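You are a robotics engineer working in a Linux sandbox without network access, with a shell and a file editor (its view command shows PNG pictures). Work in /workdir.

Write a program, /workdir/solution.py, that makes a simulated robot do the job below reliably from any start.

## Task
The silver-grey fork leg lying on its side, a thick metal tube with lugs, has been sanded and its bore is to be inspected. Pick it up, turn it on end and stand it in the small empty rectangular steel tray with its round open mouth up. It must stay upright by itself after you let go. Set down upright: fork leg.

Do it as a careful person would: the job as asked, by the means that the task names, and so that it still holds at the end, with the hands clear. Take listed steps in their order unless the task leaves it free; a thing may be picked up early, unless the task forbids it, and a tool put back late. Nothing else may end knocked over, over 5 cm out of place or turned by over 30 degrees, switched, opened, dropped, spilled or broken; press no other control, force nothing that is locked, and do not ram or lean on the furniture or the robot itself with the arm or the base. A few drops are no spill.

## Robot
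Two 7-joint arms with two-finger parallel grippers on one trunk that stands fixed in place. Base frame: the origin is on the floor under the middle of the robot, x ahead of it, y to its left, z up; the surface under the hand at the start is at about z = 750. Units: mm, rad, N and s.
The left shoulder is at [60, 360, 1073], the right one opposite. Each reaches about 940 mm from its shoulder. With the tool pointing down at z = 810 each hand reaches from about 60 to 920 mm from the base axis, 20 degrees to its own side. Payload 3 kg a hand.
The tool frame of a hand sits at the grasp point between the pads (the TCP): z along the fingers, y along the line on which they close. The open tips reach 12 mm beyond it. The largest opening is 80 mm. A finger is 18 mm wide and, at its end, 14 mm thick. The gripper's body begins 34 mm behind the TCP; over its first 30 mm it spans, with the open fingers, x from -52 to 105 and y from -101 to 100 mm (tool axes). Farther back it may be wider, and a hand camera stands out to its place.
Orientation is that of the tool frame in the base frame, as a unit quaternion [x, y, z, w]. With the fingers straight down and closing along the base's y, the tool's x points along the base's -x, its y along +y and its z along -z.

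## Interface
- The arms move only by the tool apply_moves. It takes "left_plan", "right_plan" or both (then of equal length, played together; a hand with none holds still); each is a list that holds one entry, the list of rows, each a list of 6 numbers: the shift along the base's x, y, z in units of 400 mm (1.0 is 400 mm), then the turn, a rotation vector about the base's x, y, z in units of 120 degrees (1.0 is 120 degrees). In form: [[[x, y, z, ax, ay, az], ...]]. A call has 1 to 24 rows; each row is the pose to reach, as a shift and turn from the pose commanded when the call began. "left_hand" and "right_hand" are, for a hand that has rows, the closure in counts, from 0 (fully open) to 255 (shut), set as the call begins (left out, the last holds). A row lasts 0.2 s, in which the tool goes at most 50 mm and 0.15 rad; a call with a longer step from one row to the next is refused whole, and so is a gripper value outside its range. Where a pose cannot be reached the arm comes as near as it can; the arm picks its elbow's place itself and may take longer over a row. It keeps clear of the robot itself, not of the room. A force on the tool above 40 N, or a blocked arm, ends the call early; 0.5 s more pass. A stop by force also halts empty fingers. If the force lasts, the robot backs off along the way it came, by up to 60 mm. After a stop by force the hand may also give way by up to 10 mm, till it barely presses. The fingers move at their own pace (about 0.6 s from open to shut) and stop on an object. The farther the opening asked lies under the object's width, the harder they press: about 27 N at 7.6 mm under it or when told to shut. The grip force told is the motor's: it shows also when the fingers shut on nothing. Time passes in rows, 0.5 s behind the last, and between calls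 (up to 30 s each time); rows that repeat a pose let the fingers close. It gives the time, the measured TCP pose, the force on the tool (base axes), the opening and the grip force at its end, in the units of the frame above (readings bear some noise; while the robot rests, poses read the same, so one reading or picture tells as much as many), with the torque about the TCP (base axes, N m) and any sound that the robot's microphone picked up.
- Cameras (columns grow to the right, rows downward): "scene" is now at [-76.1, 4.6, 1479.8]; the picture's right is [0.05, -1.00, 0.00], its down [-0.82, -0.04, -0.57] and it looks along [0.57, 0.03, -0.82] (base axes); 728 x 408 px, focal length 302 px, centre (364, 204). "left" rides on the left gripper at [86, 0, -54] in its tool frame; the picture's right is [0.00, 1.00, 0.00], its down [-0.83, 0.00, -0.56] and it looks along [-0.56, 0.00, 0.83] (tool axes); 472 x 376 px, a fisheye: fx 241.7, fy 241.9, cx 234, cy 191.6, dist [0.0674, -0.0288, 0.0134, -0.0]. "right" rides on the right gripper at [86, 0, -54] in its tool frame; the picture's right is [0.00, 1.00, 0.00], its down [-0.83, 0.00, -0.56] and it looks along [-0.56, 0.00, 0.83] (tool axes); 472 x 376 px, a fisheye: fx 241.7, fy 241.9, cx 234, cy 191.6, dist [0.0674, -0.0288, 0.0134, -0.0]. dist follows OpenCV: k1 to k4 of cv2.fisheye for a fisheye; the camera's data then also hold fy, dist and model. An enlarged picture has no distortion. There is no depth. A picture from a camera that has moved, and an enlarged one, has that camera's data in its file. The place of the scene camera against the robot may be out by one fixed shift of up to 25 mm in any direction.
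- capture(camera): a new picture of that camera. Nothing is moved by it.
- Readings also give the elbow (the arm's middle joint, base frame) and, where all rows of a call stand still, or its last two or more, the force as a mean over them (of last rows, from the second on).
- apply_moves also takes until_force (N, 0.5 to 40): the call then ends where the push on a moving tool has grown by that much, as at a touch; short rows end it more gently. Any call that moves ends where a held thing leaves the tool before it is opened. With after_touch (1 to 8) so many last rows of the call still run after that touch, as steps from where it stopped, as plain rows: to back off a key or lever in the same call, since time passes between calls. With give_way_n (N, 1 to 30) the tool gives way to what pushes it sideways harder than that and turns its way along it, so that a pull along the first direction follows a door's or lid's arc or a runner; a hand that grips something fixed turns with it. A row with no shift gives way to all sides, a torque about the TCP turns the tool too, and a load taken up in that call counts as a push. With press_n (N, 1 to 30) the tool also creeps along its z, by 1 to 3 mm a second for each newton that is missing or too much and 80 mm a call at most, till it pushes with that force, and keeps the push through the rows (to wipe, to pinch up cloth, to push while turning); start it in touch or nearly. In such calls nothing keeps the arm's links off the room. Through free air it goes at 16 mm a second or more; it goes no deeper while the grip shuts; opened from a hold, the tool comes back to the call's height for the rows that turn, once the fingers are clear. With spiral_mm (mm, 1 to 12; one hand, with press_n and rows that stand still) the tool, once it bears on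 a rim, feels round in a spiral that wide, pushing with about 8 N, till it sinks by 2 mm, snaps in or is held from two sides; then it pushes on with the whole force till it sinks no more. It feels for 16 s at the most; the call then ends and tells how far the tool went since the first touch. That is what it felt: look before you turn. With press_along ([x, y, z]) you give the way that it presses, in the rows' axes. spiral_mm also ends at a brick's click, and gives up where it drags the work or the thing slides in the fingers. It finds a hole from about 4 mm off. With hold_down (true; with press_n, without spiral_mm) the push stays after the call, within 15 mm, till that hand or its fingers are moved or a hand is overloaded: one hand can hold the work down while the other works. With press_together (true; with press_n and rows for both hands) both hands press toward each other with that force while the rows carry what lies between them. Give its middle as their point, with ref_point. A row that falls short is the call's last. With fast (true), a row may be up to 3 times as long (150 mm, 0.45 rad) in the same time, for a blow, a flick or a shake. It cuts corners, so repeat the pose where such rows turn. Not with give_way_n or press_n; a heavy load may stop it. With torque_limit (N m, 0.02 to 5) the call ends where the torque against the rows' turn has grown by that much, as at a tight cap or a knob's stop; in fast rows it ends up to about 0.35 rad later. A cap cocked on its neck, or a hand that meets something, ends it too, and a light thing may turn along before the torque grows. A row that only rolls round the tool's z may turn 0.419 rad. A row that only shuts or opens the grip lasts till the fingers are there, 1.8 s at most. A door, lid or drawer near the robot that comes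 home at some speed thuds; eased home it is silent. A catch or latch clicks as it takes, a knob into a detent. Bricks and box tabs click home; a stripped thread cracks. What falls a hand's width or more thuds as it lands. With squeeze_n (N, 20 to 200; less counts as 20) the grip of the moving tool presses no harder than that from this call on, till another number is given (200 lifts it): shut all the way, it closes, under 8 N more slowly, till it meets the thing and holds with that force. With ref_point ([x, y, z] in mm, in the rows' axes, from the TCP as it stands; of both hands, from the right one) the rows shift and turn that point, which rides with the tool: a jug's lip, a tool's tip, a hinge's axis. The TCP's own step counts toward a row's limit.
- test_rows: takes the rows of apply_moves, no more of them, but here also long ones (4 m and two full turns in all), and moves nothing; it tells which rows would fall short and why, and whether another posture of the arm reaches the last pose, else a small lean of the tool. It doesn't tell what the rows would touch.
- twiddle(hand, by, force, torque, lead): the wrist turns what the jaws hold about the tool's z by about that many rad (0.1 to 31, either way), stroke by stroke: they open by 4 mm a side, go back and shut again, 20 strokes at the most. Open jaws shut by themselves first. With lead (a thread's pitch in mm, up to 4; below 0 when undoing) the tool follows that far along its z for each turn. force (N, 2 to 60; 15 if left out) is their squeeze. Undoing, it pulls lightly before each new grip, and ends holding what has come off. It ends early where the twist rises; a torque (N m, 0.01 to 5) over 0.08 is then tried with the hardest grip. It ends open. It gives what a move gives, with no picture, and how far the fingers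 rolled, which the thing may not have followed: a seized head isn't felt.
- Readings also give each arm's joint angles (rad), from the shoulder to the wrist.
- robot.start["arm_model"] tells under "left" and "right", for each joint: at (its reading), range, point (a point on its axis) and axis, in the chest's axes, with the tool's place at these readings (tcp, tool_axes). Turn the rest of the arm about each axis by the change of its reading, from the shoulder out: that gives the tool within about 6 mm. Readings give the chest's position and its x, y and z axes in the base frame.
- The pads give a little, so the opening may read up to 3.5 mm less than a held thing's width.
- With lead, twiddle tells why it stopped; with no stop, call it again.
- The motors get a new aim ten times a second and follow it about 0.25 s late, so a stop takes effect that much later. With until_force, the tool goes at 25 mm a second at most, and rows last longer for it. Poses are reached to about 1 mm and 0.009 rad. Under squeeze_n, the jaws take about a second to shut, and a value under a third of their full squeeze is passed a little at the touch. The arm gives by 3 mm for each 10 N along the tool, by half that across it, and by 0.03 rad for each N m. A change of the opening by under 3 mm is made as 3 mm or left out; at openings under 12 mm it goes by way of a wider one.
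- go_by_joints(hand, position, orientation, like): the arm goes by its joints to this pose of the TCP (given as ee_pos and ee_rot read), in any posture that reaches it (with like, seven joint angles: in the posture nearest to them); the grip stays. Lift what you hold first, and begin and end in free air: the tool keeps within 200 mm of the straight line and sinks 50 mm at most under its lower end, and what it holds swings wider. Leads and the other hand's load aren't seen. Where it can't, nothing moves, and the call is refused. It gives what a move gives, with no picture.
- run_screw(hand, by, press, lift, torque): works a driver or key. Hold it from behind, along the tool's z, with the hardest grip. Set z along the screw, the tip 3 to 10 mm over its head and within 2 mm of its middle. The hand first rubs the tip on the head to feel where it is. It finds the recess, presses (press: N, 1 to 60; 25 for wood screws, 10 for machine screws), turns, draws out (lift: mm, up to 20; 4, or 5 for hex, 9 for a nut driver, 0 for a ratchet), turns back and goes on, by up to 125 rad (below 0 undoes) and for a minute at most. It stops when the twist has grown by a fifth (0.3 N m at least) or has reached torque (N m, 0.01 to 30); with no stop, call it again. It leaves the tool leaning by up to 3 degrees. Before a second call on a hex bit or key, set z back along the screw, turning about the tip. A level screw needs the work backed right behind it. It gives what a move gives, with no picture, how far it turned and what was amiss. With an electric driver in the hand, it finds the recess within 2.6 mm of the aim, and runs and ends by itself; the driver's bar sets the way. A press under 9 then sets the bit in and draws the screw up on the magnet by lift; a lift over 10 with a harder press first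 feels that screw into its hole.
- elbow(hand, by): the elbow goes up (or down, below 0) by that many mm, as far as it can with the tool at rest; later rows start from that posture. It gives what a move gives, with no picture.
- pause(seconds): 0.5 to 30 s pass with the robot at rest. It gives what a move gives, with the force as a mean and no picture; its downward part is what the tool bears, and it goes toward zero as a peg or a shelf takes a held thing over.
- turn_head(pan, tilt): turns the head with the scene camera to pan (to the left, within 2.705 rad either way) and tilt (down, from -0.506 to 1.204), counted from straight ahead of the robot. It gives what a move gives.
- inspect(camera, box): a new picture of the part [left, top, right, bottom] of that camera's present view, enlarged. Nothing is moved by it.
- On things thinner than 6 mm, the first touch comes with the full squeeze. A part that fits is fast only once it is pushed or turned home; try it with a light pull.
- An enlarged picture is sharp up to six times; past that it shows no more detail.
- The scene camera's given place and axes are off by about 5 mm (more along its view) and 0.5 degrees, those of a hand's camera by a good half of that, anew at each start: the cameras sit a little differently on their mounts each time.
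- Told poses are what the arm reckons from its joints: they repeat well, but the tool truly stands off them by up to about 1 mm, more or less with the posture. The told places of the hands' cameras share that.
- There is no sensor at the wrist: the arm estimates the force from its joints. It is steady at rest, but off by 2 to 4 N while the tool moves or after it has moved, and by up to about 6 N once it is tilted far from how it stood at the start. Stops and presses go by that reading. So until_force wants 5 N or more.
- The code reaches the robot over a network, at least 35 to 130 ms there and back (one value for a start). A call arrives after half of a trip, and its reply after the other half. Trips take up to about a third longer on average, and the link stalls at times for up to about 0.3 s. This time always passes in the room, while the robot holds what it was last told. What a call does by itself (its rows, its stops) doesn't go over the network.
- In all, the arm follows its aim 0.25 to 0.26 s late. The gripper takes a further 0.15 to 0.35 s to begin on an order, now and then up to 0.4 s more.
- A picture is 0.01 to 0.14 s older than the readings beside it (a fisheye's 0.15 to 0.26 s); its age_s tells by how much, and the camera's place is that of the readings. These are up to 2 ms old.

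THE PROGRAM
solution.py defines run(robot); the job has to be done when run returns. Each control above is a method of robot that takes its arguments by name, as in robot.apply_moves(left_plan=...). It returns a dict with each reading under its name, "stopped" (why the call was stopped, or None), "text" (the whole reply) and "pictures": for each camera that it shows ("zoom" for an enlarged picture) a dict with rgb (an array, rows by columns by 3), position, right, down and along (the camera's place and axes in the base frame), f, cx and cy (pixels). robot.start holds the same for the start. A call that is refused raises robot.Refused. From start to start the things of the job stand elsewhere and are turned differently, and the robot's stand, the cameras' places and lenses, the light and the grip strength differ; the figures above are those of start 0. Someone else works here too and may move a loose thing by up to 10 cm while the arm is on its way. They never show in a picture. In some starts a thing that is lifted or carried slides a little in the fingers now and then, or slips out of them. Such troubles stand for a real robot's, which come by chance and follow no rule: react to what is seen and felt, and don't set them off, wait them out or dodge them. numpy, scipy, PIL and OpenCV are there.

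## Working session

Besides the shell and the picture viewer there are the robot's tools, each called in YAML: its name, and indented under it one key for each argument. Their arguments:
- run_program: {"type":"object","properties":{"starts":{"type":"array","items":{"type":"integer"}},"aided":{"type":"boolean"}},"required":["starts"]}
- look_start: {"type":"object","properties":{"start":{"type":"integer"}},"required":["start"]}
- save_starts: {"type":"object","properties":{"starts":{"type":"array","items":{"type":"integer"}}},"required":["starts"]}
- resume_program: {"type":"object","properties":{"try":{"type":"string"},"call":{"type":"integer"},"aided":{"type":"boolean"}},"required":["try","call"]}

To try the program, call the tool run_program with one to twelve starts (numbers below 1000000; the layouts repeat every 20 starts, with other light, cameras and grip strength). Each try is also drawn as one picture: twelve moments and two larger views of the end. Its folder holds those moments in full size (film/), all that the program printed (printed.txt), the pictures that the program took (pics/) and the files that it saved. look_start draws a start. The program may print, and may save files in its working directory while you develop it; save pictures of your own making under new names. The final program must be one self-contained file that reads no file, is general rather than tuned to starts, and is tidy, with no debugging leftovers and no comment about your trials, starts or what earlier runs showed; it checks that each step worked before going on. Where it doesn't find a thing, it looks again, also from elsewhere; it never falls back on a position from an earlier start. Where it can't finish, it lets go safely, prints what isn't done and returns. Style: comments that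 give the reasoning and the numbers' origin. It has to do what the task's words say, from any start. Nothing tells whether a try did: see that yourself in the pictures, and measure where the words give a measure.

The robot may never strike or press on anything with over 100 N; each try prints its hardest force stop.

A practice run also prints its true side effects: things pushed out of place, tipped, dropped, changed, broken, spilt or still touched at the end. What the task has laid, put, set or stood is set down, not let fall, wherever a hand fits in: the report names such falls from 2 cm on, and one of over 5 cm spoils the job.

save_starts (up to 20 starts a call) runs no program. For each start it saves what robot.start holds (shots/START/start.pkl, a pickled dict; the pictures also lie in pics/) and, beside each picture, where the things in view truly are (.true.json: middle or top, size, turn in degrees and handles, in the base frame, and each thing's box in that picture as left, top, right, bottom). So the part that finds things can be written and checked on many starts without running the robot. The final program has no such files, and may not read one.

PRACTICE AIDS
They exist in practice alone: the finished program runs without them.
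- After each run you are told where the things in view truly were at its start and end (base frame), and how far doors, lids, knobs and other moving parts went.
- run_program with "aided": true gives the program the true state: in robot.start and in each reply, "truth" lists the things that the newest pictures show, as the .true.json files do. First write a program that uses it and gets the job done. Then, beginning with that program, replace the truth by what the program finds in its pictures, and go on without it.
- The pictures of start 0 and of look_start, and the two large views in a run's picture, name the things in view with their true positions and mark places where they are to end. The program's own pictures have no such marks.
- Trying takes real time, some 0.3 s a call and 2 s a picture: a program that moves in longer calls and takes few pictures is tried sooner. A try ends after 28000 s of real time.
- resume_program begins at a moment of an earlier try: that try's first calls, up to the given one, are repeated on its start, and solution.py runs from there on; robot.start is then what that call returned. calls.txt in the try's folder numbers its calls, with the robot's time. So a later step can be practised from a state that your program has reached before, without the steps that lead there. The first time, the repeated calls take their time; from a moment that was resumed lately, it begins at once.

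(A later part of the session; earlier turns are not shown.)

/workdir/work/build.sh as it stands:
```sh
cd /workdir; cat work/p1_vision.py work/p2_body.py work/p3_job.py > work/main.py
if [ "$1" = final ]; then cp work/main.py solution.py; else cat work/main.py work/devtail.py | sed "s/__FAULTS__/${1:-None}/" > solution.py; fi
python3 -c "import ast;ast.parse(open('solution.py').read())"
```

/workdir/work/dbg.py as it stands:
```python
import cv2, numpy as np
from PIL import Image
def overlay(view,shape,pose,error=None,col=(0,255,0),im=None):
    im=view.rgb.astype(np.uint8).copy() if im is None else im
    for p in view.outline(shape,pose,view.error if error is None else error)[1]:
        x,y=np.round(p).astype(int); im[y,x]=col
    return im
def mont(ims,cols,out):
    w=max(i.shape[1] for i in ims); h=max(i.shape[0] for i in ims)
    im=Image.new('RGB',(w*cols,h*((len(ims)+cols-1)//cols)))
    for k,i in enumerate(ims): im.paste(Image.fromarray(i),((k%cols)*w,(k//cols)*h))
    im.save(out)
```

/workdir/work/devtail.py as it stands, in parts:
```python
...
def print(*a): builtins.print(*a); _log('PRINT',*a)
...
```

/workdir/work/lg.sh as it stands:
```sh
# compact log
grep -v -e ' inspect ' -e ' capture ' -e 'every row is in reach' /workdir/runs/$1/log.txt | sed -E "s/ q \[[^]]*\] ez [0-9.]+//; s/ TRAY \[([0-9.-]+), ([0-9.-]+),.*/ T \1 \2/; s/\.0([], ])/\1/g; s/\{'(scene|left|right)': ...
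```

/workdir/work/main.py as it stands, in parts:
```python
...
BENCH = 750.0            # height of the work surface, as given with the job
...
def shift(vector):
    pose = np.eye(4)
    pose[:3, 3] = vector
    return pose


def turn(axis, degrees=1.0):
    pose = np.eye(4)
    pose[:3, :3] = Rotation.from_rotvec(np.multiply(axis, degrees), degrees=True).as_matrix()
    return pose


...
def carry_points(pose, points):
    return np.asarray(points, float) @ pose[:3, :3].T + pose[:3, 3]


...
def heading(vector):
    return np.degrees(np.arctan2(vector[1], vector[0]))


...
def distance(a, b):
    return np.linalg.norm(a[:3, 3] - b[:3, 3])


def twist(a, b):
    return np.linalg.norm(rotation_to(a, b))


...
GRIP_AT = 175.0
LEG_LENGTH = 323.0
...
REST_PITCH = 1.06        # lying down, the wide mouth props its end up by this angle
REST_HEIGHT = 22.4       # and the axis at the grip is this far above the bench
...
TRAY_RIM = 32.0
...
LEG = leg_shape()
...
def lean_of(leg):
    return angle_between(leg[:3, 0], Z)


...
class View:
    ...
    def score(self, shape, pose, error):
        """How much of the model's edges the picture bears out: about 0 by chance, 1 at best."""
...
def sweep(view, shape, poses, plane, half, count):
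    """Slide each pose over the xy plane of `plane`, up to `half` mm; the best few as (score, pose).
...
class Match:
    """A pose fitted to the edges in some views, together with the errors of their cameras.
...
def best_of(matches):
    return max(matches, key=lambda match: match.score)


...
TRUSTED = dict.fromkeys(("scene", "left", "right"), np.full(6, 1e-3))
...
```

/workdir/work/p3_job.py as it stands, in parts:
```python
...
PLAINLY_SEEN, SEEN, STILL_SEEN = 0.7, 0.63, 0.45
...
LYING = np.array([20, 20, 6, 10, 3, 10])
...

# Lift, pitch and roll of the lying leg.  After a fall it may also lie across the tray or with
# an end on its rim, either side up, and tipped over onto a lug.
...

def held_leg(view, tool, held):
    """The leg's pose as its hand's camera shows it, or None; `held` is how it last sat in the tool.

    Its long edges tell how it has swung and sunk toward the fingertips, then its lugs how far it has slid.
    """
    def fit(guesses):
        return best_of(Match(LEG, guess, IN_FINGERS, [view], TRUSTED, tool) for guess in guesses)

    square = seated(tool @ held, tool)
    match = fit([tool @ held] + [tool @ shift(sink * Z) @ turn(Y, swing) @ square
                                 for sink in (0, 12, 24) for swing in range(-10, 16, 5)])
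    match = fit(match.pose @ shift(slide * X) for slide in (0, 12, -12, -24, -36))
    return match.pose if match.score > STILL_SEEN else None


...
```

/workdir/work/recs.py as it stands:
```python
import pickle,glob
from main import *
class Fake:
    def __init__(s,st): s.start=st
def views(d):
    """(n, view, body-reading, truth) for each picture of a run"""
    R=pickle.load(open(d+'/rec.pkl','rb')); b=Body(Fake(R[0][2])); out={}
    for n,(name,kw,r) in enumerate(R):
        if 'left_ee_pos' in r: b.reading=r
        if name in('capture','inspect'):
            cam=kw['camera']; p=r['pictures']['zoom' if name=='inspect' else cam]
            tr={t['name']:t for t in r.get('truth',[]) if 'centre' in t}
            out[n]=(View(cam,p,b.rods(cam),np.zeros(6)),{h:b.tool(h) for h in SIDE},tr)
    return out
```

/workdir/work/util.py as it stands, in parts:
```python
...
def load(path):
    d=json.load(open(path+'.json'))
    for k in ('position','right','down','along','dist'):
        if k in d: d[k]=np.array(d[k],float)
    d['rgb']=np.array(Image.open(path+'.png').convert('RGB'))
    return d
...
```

```bash
cd /workdir/work && for d in 014_start1010 014_start1002; do sh lg.sh $d | sed -n '/dev place/,$p' | grep -v "tray_near\|fit$\|go_by\|pause\|would fall" | sed -E 's/ Fz [0-9.-]+ gap [0-9.]+ [0-9.]+//; s/ T [0-9. -]+$//; s/ mid \[[^]]*\]//; s/ others \[[^]]*\]//' | head -34 | cut -c1-130; echo; done
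```

```text
PRINT Setback: dev place
26 left 9 t 56.5 [640, -162.5, 879.6] LEG [652, -152, 783] 152 tilt 91
27 left 6 t 58.2 [577.8, 6.4, 1029.8] LEG [652, -152, 783] 152 tilt 91
 best [0.52] [ 658. -138. 767.9] hd 68.2 lean 89 roll 0 lying_leg_near
 best [0.65] [ 641.7 -160.1 770. ] hd -115 lean 93 roll 127 lying_leg_near
36 left 21 {'left_hand': 45} t 88.2 [560.2, -160.1, 966] LEG [652, -152, 783] 152 tilt 91
 best [0.47] [ 667. -103. 762.1] hd 63.8 lean 90.3 roll 86 lying_leg_near
 best [0.56] [ 647.2 -133.3 778.2] hd 63.8 lean 94.1 roll 51 lying_leg_near
38 left 7 {'left_hand': 45} t 107.8 [583.5, -102.5, 964.7] LEG [652, -152, 783] 152 tilt 91
 best [0.52] [ 640.4 -166.5 756.1] hd -119.7 lean 86.1 roll 94 lying_leg_near
 best [0.63] [ 646.4 -171.3 760.5] hd -119.2 lean 88 roll 131 lying_leg_near
41 left 18 t 128.6 [647.9, -169.7, 832.1] LEG [652, -152, 783] 152 tilt 91
 match check_unmoved [0.28] [ 644. -175.1 771.4] hd -118.6 lean 83.5 
PRINT Setback: the leg is no longer where it was seen
44 left 9 t 132.8 [648.4, -167.1, 911.7] LEG [652, -152, 783] 152 tilt 91
45 left 5 t 134.5 [585.2, 2.4, 1030] LEG [652, -152, 783] 152 tilt 91
 best [0.52] [ 657.5 -137.7 768.4] hd 68 lean 89.2 roll 0 lying_leg_near
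 best [0.65] [ 639.3 -159.8 772.3] hd -115.9 lean 92.3 roll 128 lying_leg_near
54 left 21 {'left_hand': 45} t 165.8 [557.7, -159.7, 967.7] LEG [652, -152, 783] 152 tilt 91
 best [0.48] [ 635.4 -177.6 756.9] hd -115.9 lean 90.2 roll 93 lying_leg_near
 best [0.59] [ 648.2 -134.2 776.7] hd 64.1 lean 92.8 roll 53 lying_leg_near
56 left 7 {'left_hand': 45} t 183.8 [581.2, -101.5, 967.4] LEG [652, -152, 783] 152 tilt 91
 best [0.51] [ 639.5 -172. 754.4] hd -118.9 lean 87.2 roll 95 lying_leg_near
 best [0.65] [ 646.7 -172.7 759.6] hd -119.2 lean 87.7 roll 130 lying_leg_near
59 left 18 t 205.1 [648.5, -169.8, 830.6] LEG [652, -152, 783] 152 tilt 91
 match check_unmoved [0.27] [ 643.4 -177.1 771.6] hd -118.7 lean 83 
PRINT Setback: the leg is no longer where it was seen
62 left 9 t 209.3 [650.5, -167.5, 910.9] LEG [652, -152, 783] 152 tilt 91
63 left 5 t 211 [586.3, 2.7, 1030.3] LEG [652, -152, 783] 152 tilt 91
 best [0.52] [ 658.4 -138.1 767.3] hd 68.5 lean 88.7 roll 0 lying_leg_near
 best [0.65] [ 642. -160.2 769.7] hd -114.9 lean 93.2 roll 128 lying_leg_near
72 left 21 {'left_hand': 45} t 243.7 [561.5, -158.8, 965] LEG [652, -152, 783] 152 tilt 91
 best [0.48] [ 634.9 -155.4 774.3] hd 57.8 lean 99 roll 84 lying_leg_near
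 best [0.52] [ 627.1 -148.3 792.1] hd -128.4 lean 75.8 roll 127 lying_leg_near

PRINT Setback: dev place
26 left 9 t 53.4 [591.9, -55.7, 879.7] LEG [594, -41, 780] 180 tilt 88
27 left 5 t 55 [539.2, 91.1, 1029.3] LEG [594, -41, 780] 180 tilt 88
 best [0.61] [587.5 -61.8 776.4] hd -95.4 lean 87.8 roll -11 lying_leg_near
 best [0.65] [579.3 -61.2 769.8] hd -96.7 lean 87.3 roll 130 lying_leg_near
36 left 18 {'left_hand': 45} t 84 [497.1, -61.7, 964.3] LEG [594, -41, 780] 180 tilt 88
 best [0.51] [582.6 -95.8 760.6] hd -92.3 lean 89.8 roll 91 lying_leg_near
 best [0.63] [586.7 -40.9 766.5] hd 89.2 lean 88.8 roll 52 lying_leg_near
40 left 15 t 104.6 [586.8, -42.2, 831.7] LEG [594, -41, 780] 180 tilt 88
 match check_unmoved [0.28] [588.3 -45.5 758.5] hd 87.7 lean 89.2 
PRINT Setback: the leg is no longer where it was seen
43 left 9 t 108.7 [587, -43.4, 911.3] LEG [594, -41, 780] 180 tilt 88
44 left 5 t 110.3 [536.1, 101.6, 1029.3] LEG [594, -41, 780] 180 tilt 88
 best [0.61] [586.8 -61.7 777.2] hd -95.4 lean 87.8 roll -11 lying_leg_near
 best [0.62] [556.3 -32.2 792.8] hd 94.3 lean 84.1 roll 47 lying_leg_near
 best [0.61] [587. -62. 777.4] hd -95.5 lean 87.7 roll -10 lying_leg_near
 best [0.65] [579.3 -61.5 770. ] hd -96.7 lean 87.1 roll 130 lying_leg_near
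55 left 18 {'left_hand': 45} t 159.1 [496, -61.3, 965.3] LEG [594, -41, 780] 180 tilt 88
 best [0.52] [584.7 -77.2 758.8] hd -89.8 lean 94.4 roll 89 lying_leg_near
 best [0.63] [587.1 -42.4 766.9] hd 88.5 lean 89.9 roll 51 lying_leg_near
57 left 7 {'left_hand': 45} t 178.3 [519.7, -3.3, 965.4] LEG [594, -41, 780] 180 tilt 88
 best [0.64] [570.4 -42.3 779.7] hd 89.2 lean 86.2 roll 85 lying_leg_near
 best [0.63] [577.6 -45.8 768.9] hd 89.5 lean 89.8 roll 56 lying_leg_near
60 left 9 t 197.5 [575.7, -46, 835] LEG [594, -41, 780] 180 tilt 88
 match check_unmoved [0.28] [578. -45.2 768. ] hd 89.8 lean 89.5 
PRINT Setback: the leg is no longer where it was seen
63 left 9 t 201.6 [575.9, -45.7, 915.3] LEG [594, -41, 780] 180 tilt 88
64 left 5 t 203.4 [526.5, 99.7, 1030.1] LEG [594, -41, 780] 180 tilt 88
 best [0.61] [587.4 -61.7 776.8] hd -95.4 lean 87.8 roll -10 lying_leg_near
 best [0.64] [573.2 11.7 777.2] hd 84.6 lean 92.9 roll 51 lying_leg_near
73 right 17 {'right_hand': 45} t 234.3 [491.8, 10.2, 972.4] LEG [594, -41, 780] 180 tilt 88
 best [0.57] [575.1 -61.7 770. ] hd -89.9 lean 93.4 roll 87 lying_leg_near
 best [0.66] [572.4 -41.1 781.1] hd 92.3 lean 82.4 roll 42 lying_leg_near
76 right 15 t 255.3 [573, -49.5, 841] LEG [594, -41, 780] 180 tilt 88
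```

```bash
cd /workdir/work && sh build.sh && cat > t15.py <<'EOF'
from recs import *
from dbg import *
from multiprocessing import Pool
S=[]
for d,c,ks in [('014_start1010',[652,-152,783.],(30,37,39,55,73)),('014_start1002',[594,-41,780.],(30,37,56,58,74))]:
    W=views('../runs/'+d)
    for k in ks:
        k=min(x for x in W if x>=k+(4 if k==30 else 0)); S.append((d[-4:]+':%d'%k,W[k][0],np.array(c)))
def f(i):
    name,v,c=S[i]
    ps=[shift(c)@turn(Z,y)@turn(Y,p)@turn(X,r)@shift(13.5*X) for y in range(-135,-75,2) for p in (-5,-1,3) for r in range(-60,61,10)]
    cand=sweep(v,LEG,ps,shift(c),25,2)
    m=best_of(Match(LEG,q@turn(X,r),LYING,[v],TRUSTED) for _,q in cand for r in (-10,0,10))
    return m.pose,m.score,cand[0][0]
with Pool(2) as P: R=P.map(f,range(len(S)))
ims=[]
for (name,v,c),(p,s,w) in zip(S,R):
    print(name,v.camera,'%.2f sweep %.2f'%(s,w),(carry_points(p,[-13.5,0,0])-c).round(),'hd %.0f lean %.0f roll %.0f'%(heading(p[:3,0]),lean_of(p),heading(p[2,2:0:-1])))
pickle.dump([(n,v,p,s) for (n,v,c),(p,s,w) in zip(S,R)],open('lying2.pkl','wb'))
mont([overlay(S[i][1],LEG,R[i][0])[:376,100*(i%5==0):][:,:472] for i in (0,1,5,6)],4,'a.png')
EOF
OMP_NUM_THREADS=1 python3 t15.py
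```

```text
1010:34 scene 0.77 sweep 0.43 [ 1.  2. -4.] hd -116 lean 91 roll -25
1010:37 left 0.71 sweep 0.47 [ 3. -0.  1.] hd -116 lean 91 roll -25
1010:39 left 0.73 sweep 0.48 [ 2. -2.  1.] hd -116 lean 91 roll -25
1010:55 left 0.70 sweep 0.46 [ 4. -0.  1.] hd -116 lean 92 roll -25
1010:73 left 0.71 sweep 0.47 [ 3. -0.  1.] hd -116 lean 91 roll -25
1002:34 scene 0.80 sweep 0.47 [-6. -7. -4.] hd -95 lean 88 roll -26
1002:37 left 0.72 sweep 0.46 [ 1. -4.  1.] hd -95 lean 88 roll -26
1002:56 left 0.73 sweep 0.48 [ 2. -6.  1.] hd -95 lean 88 roll -26
1002:58 left 0.75 sweep 0.52 [-2. -4.  0.] hd -95 lean 88 roll -26
1002:74 right 0.73 sweep 0.47 [-1. -2. -2.] hd -95 lean 88 roll -26
```

View /workdir/work/a.png

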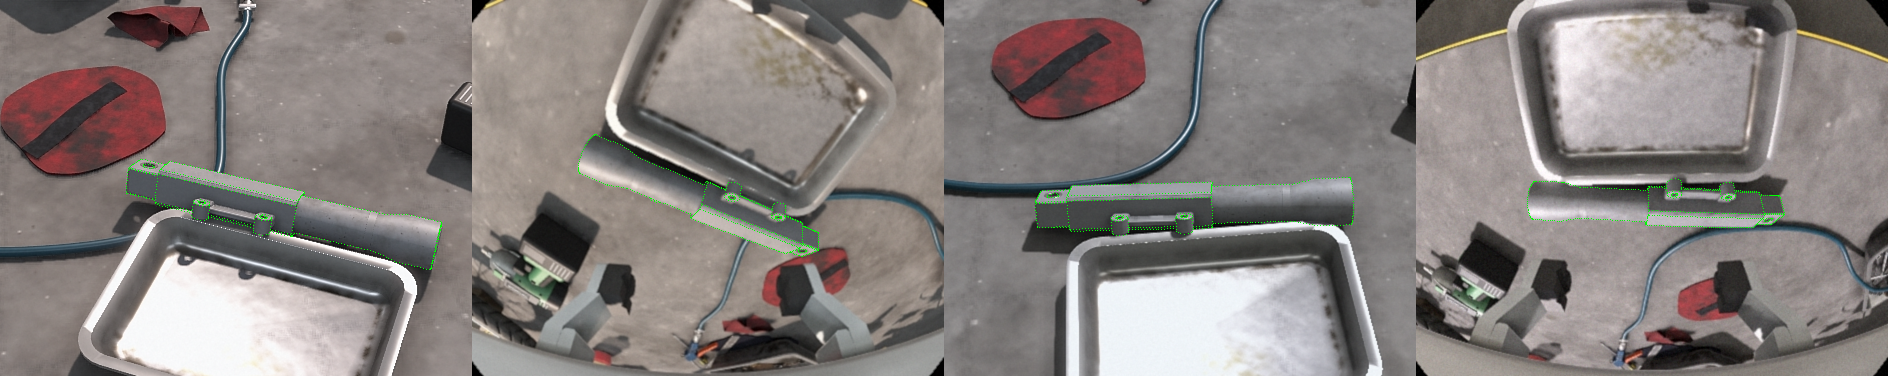

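```bash
cd /workdir/work && python3 - <<'EOF'
def rep(a,b):
    global s
    assert s.count(a)==1,a
    s=s.replace(a,b)
s=open('p3_job.py').read()
a=s.index("# Lift, pitch and roll of the lying leg."); b=s.index("def held_leg")
s=s[:a]+'''# Lift and pitch of the lying leg.  After a fall it may also lie across the tray or with either end
# on its rim, and be rolled: with a lug on the bench or on the rim, and either side up.
FLAT = [(0, 0)]
FALLEN = [(0, 0), (TRAY_RIM / 4, 0), (TRAY_RIM, 0), (TRAY_RIM / 2, 8), (TRAY_RIM / 2, -8)]
FALLEN_ROLLS = (-23, 23, 0, 180, 130, -130)


def lying_candidates(view, point, half, count, rests=FLAT, roll=0):
    plane = shift([point[0], point[1], BENCH + REST_HEIGHT])
    poses = [plane @ shift(lift * Z) @ turn(Z, yaw) @ turn(Y, -REST_PITCH - pitch) @ turn(X, roll)
             for lift, pitch in rests for yaw in range(0, 360, 3)]
    return sweep(view, LEG, poses, plane, half, count)


def lying_leg_near(view, point):
    """The leg's pose within 15 cm of a point, or None; tried end for end and either side up."""
    swapped = shift((LEG_LENGTH - 2 * GRIP_AT) * X) @ turn(Z, 180)
    matches = []
    for rests, roll in [(FLAT, 0)] + [(FALLEN, roll) for roll in FALLEN_ROLLS]:
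        matches += [Match(LEG, pose @ swap @ turn(X, flip), LYING, [view], TRUSTED)
                    for _, pose in lying_candidates(view, point, 150, 5, rests, roll)
                    for swap in (np.eye(4), swapped) for flip in (0, 180)]
        match = best_of(matches)
        if match.score > PLAINLY_SEEN:
            break
    return match.pose if match.score > SEEN else None


'''+s[b:]
open('p3_job.py','w').write(s)
EOF
sh build.sh && cat > t14.py <<'EOF'
import pickle,time,main
from main import *
from multiprocessing import Pool
S=pickle.load(open('lying.pkl','rb')); S=S[:9]+S[9::2]+pickle.load(open('lying2.pkl','rb'))
def f(i):
    name,v,p,s=S[i]; t=time.time(); q=lying_leg_near(v,p[:3,3]+np.random.default_rng(i).uniform(-40,40,3))
    return f'{name} {v.camera} ref {s:.2f} '+('None' if q is None else f'{v.score(LEG,q,v.error):.2f} d {distance(p,q):.0f} tw {twist(p,q):.0f}')+f' {time.time()-t:.0f}s'
with Pool(2) as P: print(' | '.join(P.map(f,range(len(S)),1)))
EOF
OMP_NUM_THREADS=1 python3 t14.py
```

```text
f0 scene ref 0.77 0.77 d 1 tw 0 6s | f0 left ref 0.67 0.67 d 0 tw 0 24s | f0 left ref 0.66 0.66 d 3 tw 1 25s | f1 scene ref 0.79 0.79 d 4 tw 1 6s | f1 right ref 0.74 0.74 d 0 tw 0 6s | f1 right ref 0.73 0.73 d 0 tw 0 6s | f1 right ref 0.73 0.73 d 0 tw 0 6s | in scene ref 0.58 0.74 d 1 tw 174 22s | in left ref 0.56 None 25s | 1003 scene ref 0.85 0.85 d 1 tw 0 2s | 1003 scene ref 0.87 0.87 d 1 tw 0 2s | 1002 scene ref 0.77 0.77 d 1 tw 0 2s | 1001 scene ref 0.80 0.79 d 1 tw 0 2s | 1001 left ref 0.79 0.79 d 0 tw 0 2s | 1000 scene ref 0.84 0.84 d 1 tw 0 2s | 1005 scene ref 0.68 0.75 d 2 tw 8 2s | 1005 left ref 0.80 0.80 d 0 tw 0 2s | 1006 scene ref 0.80 0.80 d 0 tw 0 2s | 1011 scene ref 0.81 0.81 d 2 tw 1 2s | 1011 scene ref 0.83 0.83 d 0 tw 0 2s | 1010:34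 scene ref 0.77 0.77 d 1 tw 0 6s | 1010:37 left ref 0.71 0.71 d 0 tw 0 6s | 1010:39 left ref 0.73 0.73 d 0 tw 0 6s | 1010:55 left ref 0.70 0.70 d 0 tw 0 6s | 1010:73 left ref 0.71 0.71 d 0 tw 0 6s | 1002:34 scene ref 0.80 0.80 d 3 tw 1 6s | 1002:37 left ref 0.72 0.72 d 0 tw 0 6s | 1002:56 left ref 0.73 0.73 d 0 tw 0 6s | 1002:58 left ref 0.75 0.75 d 0 tw 0 5s | 1002:74 right ref 0.73 0.73 d 0 tw 0 5s
```

```bash
cd /workdir/work && sh build.sh "{(595,19):('place',135,0),(525,-104):('place',130,8),(456,-54):('place',140,-5),(556,-67):('place',145,10),(490,-219):('drop',5)}"
```

```text
(no output)
```

run_program:
  starts: [1010,1002,1015,1020]
  aided: true

```text
start 1010: the program ran to its end; ended at 326 s after 159 calls; force stops 0; side effects: none; picture: runs/015_start1010/film.png
truly, at the start (base frame, mm): fork leg middle [775.0, 146.0, 772.0], turned -103.0 degrees; small steel tray top [525.0, -104.0, 754.0], turned -28.0 degrees; small steel tray middle [525.0, -104.0, 766.0], turned -28.0 degrees; wrench battery middle [742.0, -410.0, 784.0], turned -133.0 degrees
truly, at the end (base frame, mm): fork leg middle [655.0, -154.0, 782.0], turned 152.0 degrees; small steel tray top [524.0, -104.0, 754.0], turned -28.0 degrees; small steel tray middle [524.0, -104.0, 766.0], turned -28.0 degrees; wrench battery middle [742.0, -410.0, 784.0], turned -133.0 degrees; wrench battery release key middle [713.0, -456.0, 783.0], turned to -0.0 degrees (shut 0.0, open 12.0); round red rag middle [871.0, 44.0, 753.0], its own corners [[777.0, 88.0, 753.0], [829.0, -47.0, 753.0], [961.0, 2.0, 753.0], [915.0, 137.0, 753.0]], 100% lying open; emery cloth strip middle [864.0, 55.0, 757.0], its own corners [[798.0, 98.0, 757.0], [906.0, -9.0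, 756.0], [927.0, 9.0, 757.0], [819.0, 116.0, 757.0]], 100% lying open; wrench trigger middle [805.0, -502.0, 783.0], slid to -0.0 (shut 0.0, open 7.0); wrench direction switch middle [833.0, -497.0, 783.0], slid to 0.0 (shut 0.0, open 3.0); impact wrench middle [813.0, -500.0, 783.0], turned -133.0 degrees; crumpled red rag middle [1041.0, -62.0, 759.0], its own corners [[991.0, -54.0, 755.0], [1026.0, -122.0, 751.0], [1012.0, -91.0, 753.0], [1048.0, 8.0, 769.0]], 50% lying open
truly, parts that move: blue pliers handle turns from 0 (shut) to 30 (open) degrees: 0 at the start, 0 to 0 on the way, 0 at the end; wrench trigger slides from 0 (shut) to 7 (open) mm: -0 at the start, -0 to -0 on the way, -0 at the end; wrench battery release key turns from 0 (shut) to 12 (open) degrees: -0 at the start, -0 to -0 on the way, -0 at the end; wrench direction switch slides from 0 (shut) to 3 (open) mm: 0 at the start, 0 to 0 on the way, 0 at the end
FAULT ('place', 130, 8)
Setback: dev place
Setback: the fingers did not get round the leg: stopped in row 4 (left hand): the force on the tool changed by as much as was asked; the commanded pose now lies on the row's line, as far along as the tool got
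Setback: the fingers did not get round the leg: stopped in row 5 (left hand): the force on the tool changed by as much as was asked; the commanded pose now lies on the row's line, as far along as the tool got
Setback: the fingers did not get round the leg: stopped in row 4 (left hand): the force on the tool changed by as much as was asked; the commanded pose now lies on the row's line, as far along as the tool got
Setback: the fingers did not get round the leg: stopped in row 5 (left hand): the force on the tool changed by as much as was asked; the commanded pose now lies on the row's line, as far along as the tool got
Setback: the fingers did not get round the leg: stopped in row 5 (left hand): the force on the tool changed by as much as was asked; the commanded pose now lies on the row's line, as far along as the tool got
Setback: the fingers did not get round the leg: stopped in row 4 (left hand): the force on the tool changed by as much as was asked; the commanded pose now lies on the row's line, as far along as the tool got
Setback: the fingers did not get round the leg: stopped in row 5 (left hand): the force on the tool changed by as much as was asked; the commanded pose now lies on the row's line, as far along as the tool got
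Not done: the fork leg has not been stood upright in the tray.

start 1002: the program ran to its end; ended at 155 s after 84 calls; force stops 0; side effects: none; picture: runs/015_start1002/film.png
truly, at the start (base frame, mm): fork leg middle [775.0, 196.0, 772.0], turned -103.0 degrees; small steel tray top [456.0, -54.0, 754.0], turned 1.0 degrees; small steel tray middle [456.0, -54.0, 766.0], turned 1.0 degrees; wrench battery middle [742.0, -360.0, 784.0], turned -133.0 degrees; red screwdriver middle [677.0, 530.0, 770.0], turned -32.0 degrees; 14 mm socket middle [723.0, 468.0, 769.0], turned -90.0 degrees
truly, at the end (base frame, mm): fork leg middle [455.0, -55.0, 916.0], turned -86.0 degrees; small steel tray top [456.0, -54.0, 754.0], turned 1.0 degrees; small steel tray middle [456.0, -54.0, 766.0], turned 1.0 degrees
truly, parts that move: blue pliers handle turns from 0 (shut) to 30 (open) degrees: 0 at the start, 0 to 0 on the way, 0 at the end; wrench battery release key turns from 0 (shut) to 12 (open) degrees: -0 at the start, -0 to -0 on the way, -0 at the end; wrench trigger slides from 0 (shut) to 7 (open) mm: -0 at the start, -0 to -0 on the way, -0 at the end; wrench direction switch slides from 0 (shut) to 3 (open) mm: 0 at the start, 0 to 0 on the way, 0 at the end
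FAULT ('place', 140, -5)
Setback: dev place
Setback: the fingers did not get round the leg: stopped in row 4 (left hand): the force on the tool changed by as much as was asked; the commanded pose now lies on the row's line, as far along as the tool got
The fork leg stands upright in the tray, mouth up.

start 1015: the program ran to its end; ended at 238 s after 103 calls; force stops 0; side effects: none; picture: runs/015_start1015/film.png
truly, at the start (base frame, mm): fork leg middle [825.0, 146.0, 772.0], turned -103.0 degrees; small steel tray top [556.0, -67.0, 754.0], turned 132.0 degrees; small steel tray middle [556.0, -67.0, 766.0], turned 132.0 degrees; 14 mm socket middle [772.0, 419.0, 769.0], turned -90.0 degrees; red screwdriver middle [727.0, 480.0, 770.0], turned -32.0 degrees; blue pliers middle [823.0, 492.0, 764.0], turned 16.0 degrees; club hammer middle [862.0, 557.0, 789.0], turned -163.0 degrees; wrench battery middle [792.0, -409.0, 784.0], turned -133.0 degrees; blue pliers handle middle [800.0, 507.0, 763.0], turned to 0.0 degrees (shut 0.0, open 30.0); T-handle socket wrench middle [838.0, 477.0, 765.0], turned -149.0 degrees; ratchet handle middle [779.0, 572.0, 804.0], turned -165.0 degrees
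truly, at the end (base frame, mm): fork leg middle [555.0, -67.0, 916.0], turned -84.0 degrees; small steel tray top [555.0, -66.0, 754.0], turned 132.0 degrees; small steel tray middle [555.0, -66.0, 766.0], turned 132.0 degrees; emery cloth strip middle [914.0, 55.0, 757.0], its own corners [[848.0, 98.0, 757.0], [956.0, -8.0, 756.0], [977.0, 9.0, 757.0], [869.0, 116.0, 757.0]], 100% lying open; round red rag middle [921.0, 44.0, 753.0], its own corners [[827.0, 88.0, 753.0], [879.0, -47.0, 753.0], [1011.0, 2.0, 753.0], [965.0, 137.0, 753.0]], 100% lying open
truly, parts that move: blue pliers handle turns from 0 (shut) to 30 (open) degrees: 0 at the start, 0 to 0 on the way, 0 at the end; wrench trigger slides from 0 (shut) to 7 (open) mm: -0 at the start, -0 to -0 on the way, -0 at the end; wrench battery release key turns from 0 (shut) to 12 (open) degrees: -0 at the start, -0 to -0 on the way, -0 at the end; wrench direction switch slides from 0 (shut) to 3 (open) mm: 0 at the start, 0 to 0 on the way, 0 at the end
FAULT ('place', 145, 10)
Setback: dev place
Setback: the fingers did not get round the leg: stopped in row 4 (left hand): the force on the tool changed by as much as was asked; the commanded pose now lies on the row's line, as far along as the tool got
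Setback: the fingers did not get round the leg: stopped in row 4 (left hand): the force on the tool changed by as much as was asked; the commanded pose now lies on the row's line, as far along as the tool got
The fork leg stands upright in the tray, mouth up.

start 1020: the program ran to its end; ended at 137 s after 64 calls; force stops 0; side effects: none; picture: runs/015_start1020/film.png
truly, at the start (base frame, mm): fork leg middle [775.0, 146.0, 772.0], turned -103.0 degrees; small steel tray top [490.0, -219.0, 754.0], turned -15.0 degrees; small steel tray middle [490.0, -219.0, 766.0], turned -15.0 degrees; wrench battery middle [742.0, -409.0, 784.0], turned -133.0 degrees; wrench battery release key middle [713.0, -456.0, 783.0], turned to -0.0 degrees (shut 0.0, open 12.0); 14 mm socket middle [722.0, 419.0, 769.0], turned -90.0 degrees; red screwdriver middle [677.0, 480.0, 770.0], turned -32.0 degrees; blue pliers middle [773.0, 492.0, 764.0], turned 16.0 degrees; club hammer middle [812.0, 557.0, 789.0], turned -163.0 degrees; blue pliers handle middle [750.0, 507.0, 763.0], turned to 0.0 degrees (shut 0.0, open 30.0); wrench trigger middle [805.0, -502.0, 783.0], slid to -0.0 (shut 0.0, open 7.0); T-handle socket wrench middle [788.0, 477.0, 765.0], turned -149.0 degrees; ratchet handle middle [729.0, 572.0, 804.0], turned -165.0 degrees
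truly, at the end (base frame, mm): fork leg middle [489.0, -222.0, 916.0], turned -101.0 degrees; small steel tray top [488.0, -221.0, 754.0], turned -16.0 degrees; small steel tray middle [488.0, -221.0, 766.0], turned -16.0 degrees; wrench battery middle [742.0, -409.0, 784.0], turned -133.0 degrees; emery cloth strip middle [864.0, 55.0, 757.0], its own corners [[798.0, 98.0, 757.0], [906.0, -8.0, 756.0], [927.0, 9.0, 757.0], [819.0, 116.0, 757.0]], 100% lying open; round red rag middle [871.0, 44.0, 753.0], its own corners [[777.0, 88.0, 753.0], [829.0, -47.0, 753.0], [961.0, 2.0, 753.0], [915.0, 137.0, 753.0]], 100% lying open; wrench battery release key middle [713.0, -456.0, 783.0], turned to -0.0 degrees (shut 0.0, open 12.0)
truly, parts that move: wrench battery release key turns from 0 (shut) to 12 (open) degrees: -0 at the start, -0 to -0 on the way, -0 at the end; blue pliers handle turns from 0 (shut) to 30 (open) degrees: 0 at the start, 0 to 0 on the way, 0 at the end; wrench trigger slides from 0 (shut) to 7 (open) mm: -0 at the start, -0 to -0 on the way, -0 at the end
FAULT ('drop', 5)
Setback: dev drop
The fork leg stands upright in the tray, mouth up.
```

```bash
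cd /workdir/work && for d in 015_start1010 015_start1015; do sh lg.sh $d | grep -A2 "until_force': 10" | grep -v "PRINT\|^--\|match\|pause" | sed -E 's/ gap [0-9.]+ [0-9.]+//; s/ T [0-9. -]+$//; s/ mid \[[^]]*\]//; s/ others \[[^]]*\]//; s/the force on the tool changed by as much as//' | sed -n 4,14p | cut -c1-150; echo; done; grep -B0 -A1 "until_force': 15" ../runs/015_start1010/log.txt | head -2 | cut -c1-300
```

```text
24 left 5 {'left_hand': 0} t 48.1 [641.3, -164.8, 803] Fz -1.3 LEG [655, -154, 782] 151 tilt 91
42 left 4 {'until_force': 10} t 89 [649.8, -165.7, 795.3] Fz -0.1 stopped in row 4 (left hand):  w LEG [655, -154, 782] 151 tilt 91
43 left 7 {'until_force': 15} t 90.3 [661.6, -171.6, 798.8] Fz -1.8 LEG [655, -154, 782] 151 tilt 91
61 left 5 {'until_force': 10} t 129.8 [648.9, -166.9, 795.5] Fz 0.3 stopped in row 5 (left hand):  w LEG [655, -154, 782] 151 tilt 91 T 
62 left 7 {'until_force': 15} t 131.1 [661.2, -172.6, 799.4] Fz -1.5 LEG [655, -154, 782] 151 tilt 91
80 left 4 {'until_force': 10} t 167.9 [649.2, -166.1, 795.6] Fz -2.1 stopped in row 4 (left hand):  w LEG [655, -154, 782] 151 tilt 91
81 left 6 {'until_force': 15} t 169.4 [661.9, -171.7, 799.7] Fz -2 LEG [655, -154, 782] 151 tilt 91
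99 left 5 {'until_force': 10} t 206.9 [648.8, -166.4, 795.6] Fz -0.5 stopped in row 5 (left hand):  w LEG [655, -154, 782] 151 tilt 91
100 left 7 {'until_force': 15} t 208.4 [661.9, -172.1, 799.3] Fz -2 LEG [655, -154, 782] 151 tilt 91
118 left 5 {'until_force': 10} t 245.3 [648.7, -165.3, 795.8] Fz -0.7 stopped in row 5 (left hand):  w LEG [655, -154, 782] 151 tilt 9
119 left 7 {'until_force': 15} t 246.9 [662.5, -171.4, 799.5] Fz -1.8 LEG [655, -154, 782] 152 tilt 91

24 left 5 {'left_hand': 0} t 47.5 [642, -166.6, 801.8] Fz 2 LEG [661, -162, 782] 132 tilt 91
42 left 4 {'until_force': 10} t 106 [652.5, -171.3, 795.1] Fz 3.9 stopped in row 4 (left hand):  w LEG [661, -163, 781] 132 tilt 91 T 
43 left 6 {'until_force': 15} t 107.4 [659, -176.8, 799.4] Fz 1.2 LEG [661, -163, 782] 132 tilt 91
61 left 4 {'until_force': 10} t 156 [654.7, -168.7, 795.4] Fz 3.2 stopped in row 4 (left hand):  w LEG [661, -163, 781] 132 tilt 91 T 
62 left 6 {'until_force': 15} t 157.4 [659.8, -173.8, 799.5] Fz 3.9 LEG [665, -165, 781] 132 tilt 91
80 left 4 {'until_force': 10} t 204 [657.8, -175.9, 783.9] Fz 4.2 LEG [665, -165, 781] 132 tilt 92
82 left 5 {'left_hand': 255} t 206.1 [656.7, -174.9, 782.1] Fz 2.1 LEG [666, -166, 781] 132 tilt 92

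43 left 7 {'until_force': 15} t 90.3 [661.6, -171.6, 798.8] Fz -1.8 gap 65.6 0.0 q [0.7, 1.4, 0.0, 0.5, -0.1, 1.3, 1.9] ez 1047.1  LEG [655.0, -154.0, 782.0] 151.0 tilt 91 TRAY [524.0, -104.0, 766.0]
PRINT Setback: the fingers did not get round the leg: stopped in row 4 (left hand): the force on the tool changed by as much as was asked; the commanded pose now lies on the row's line, as far along as the tool got
```

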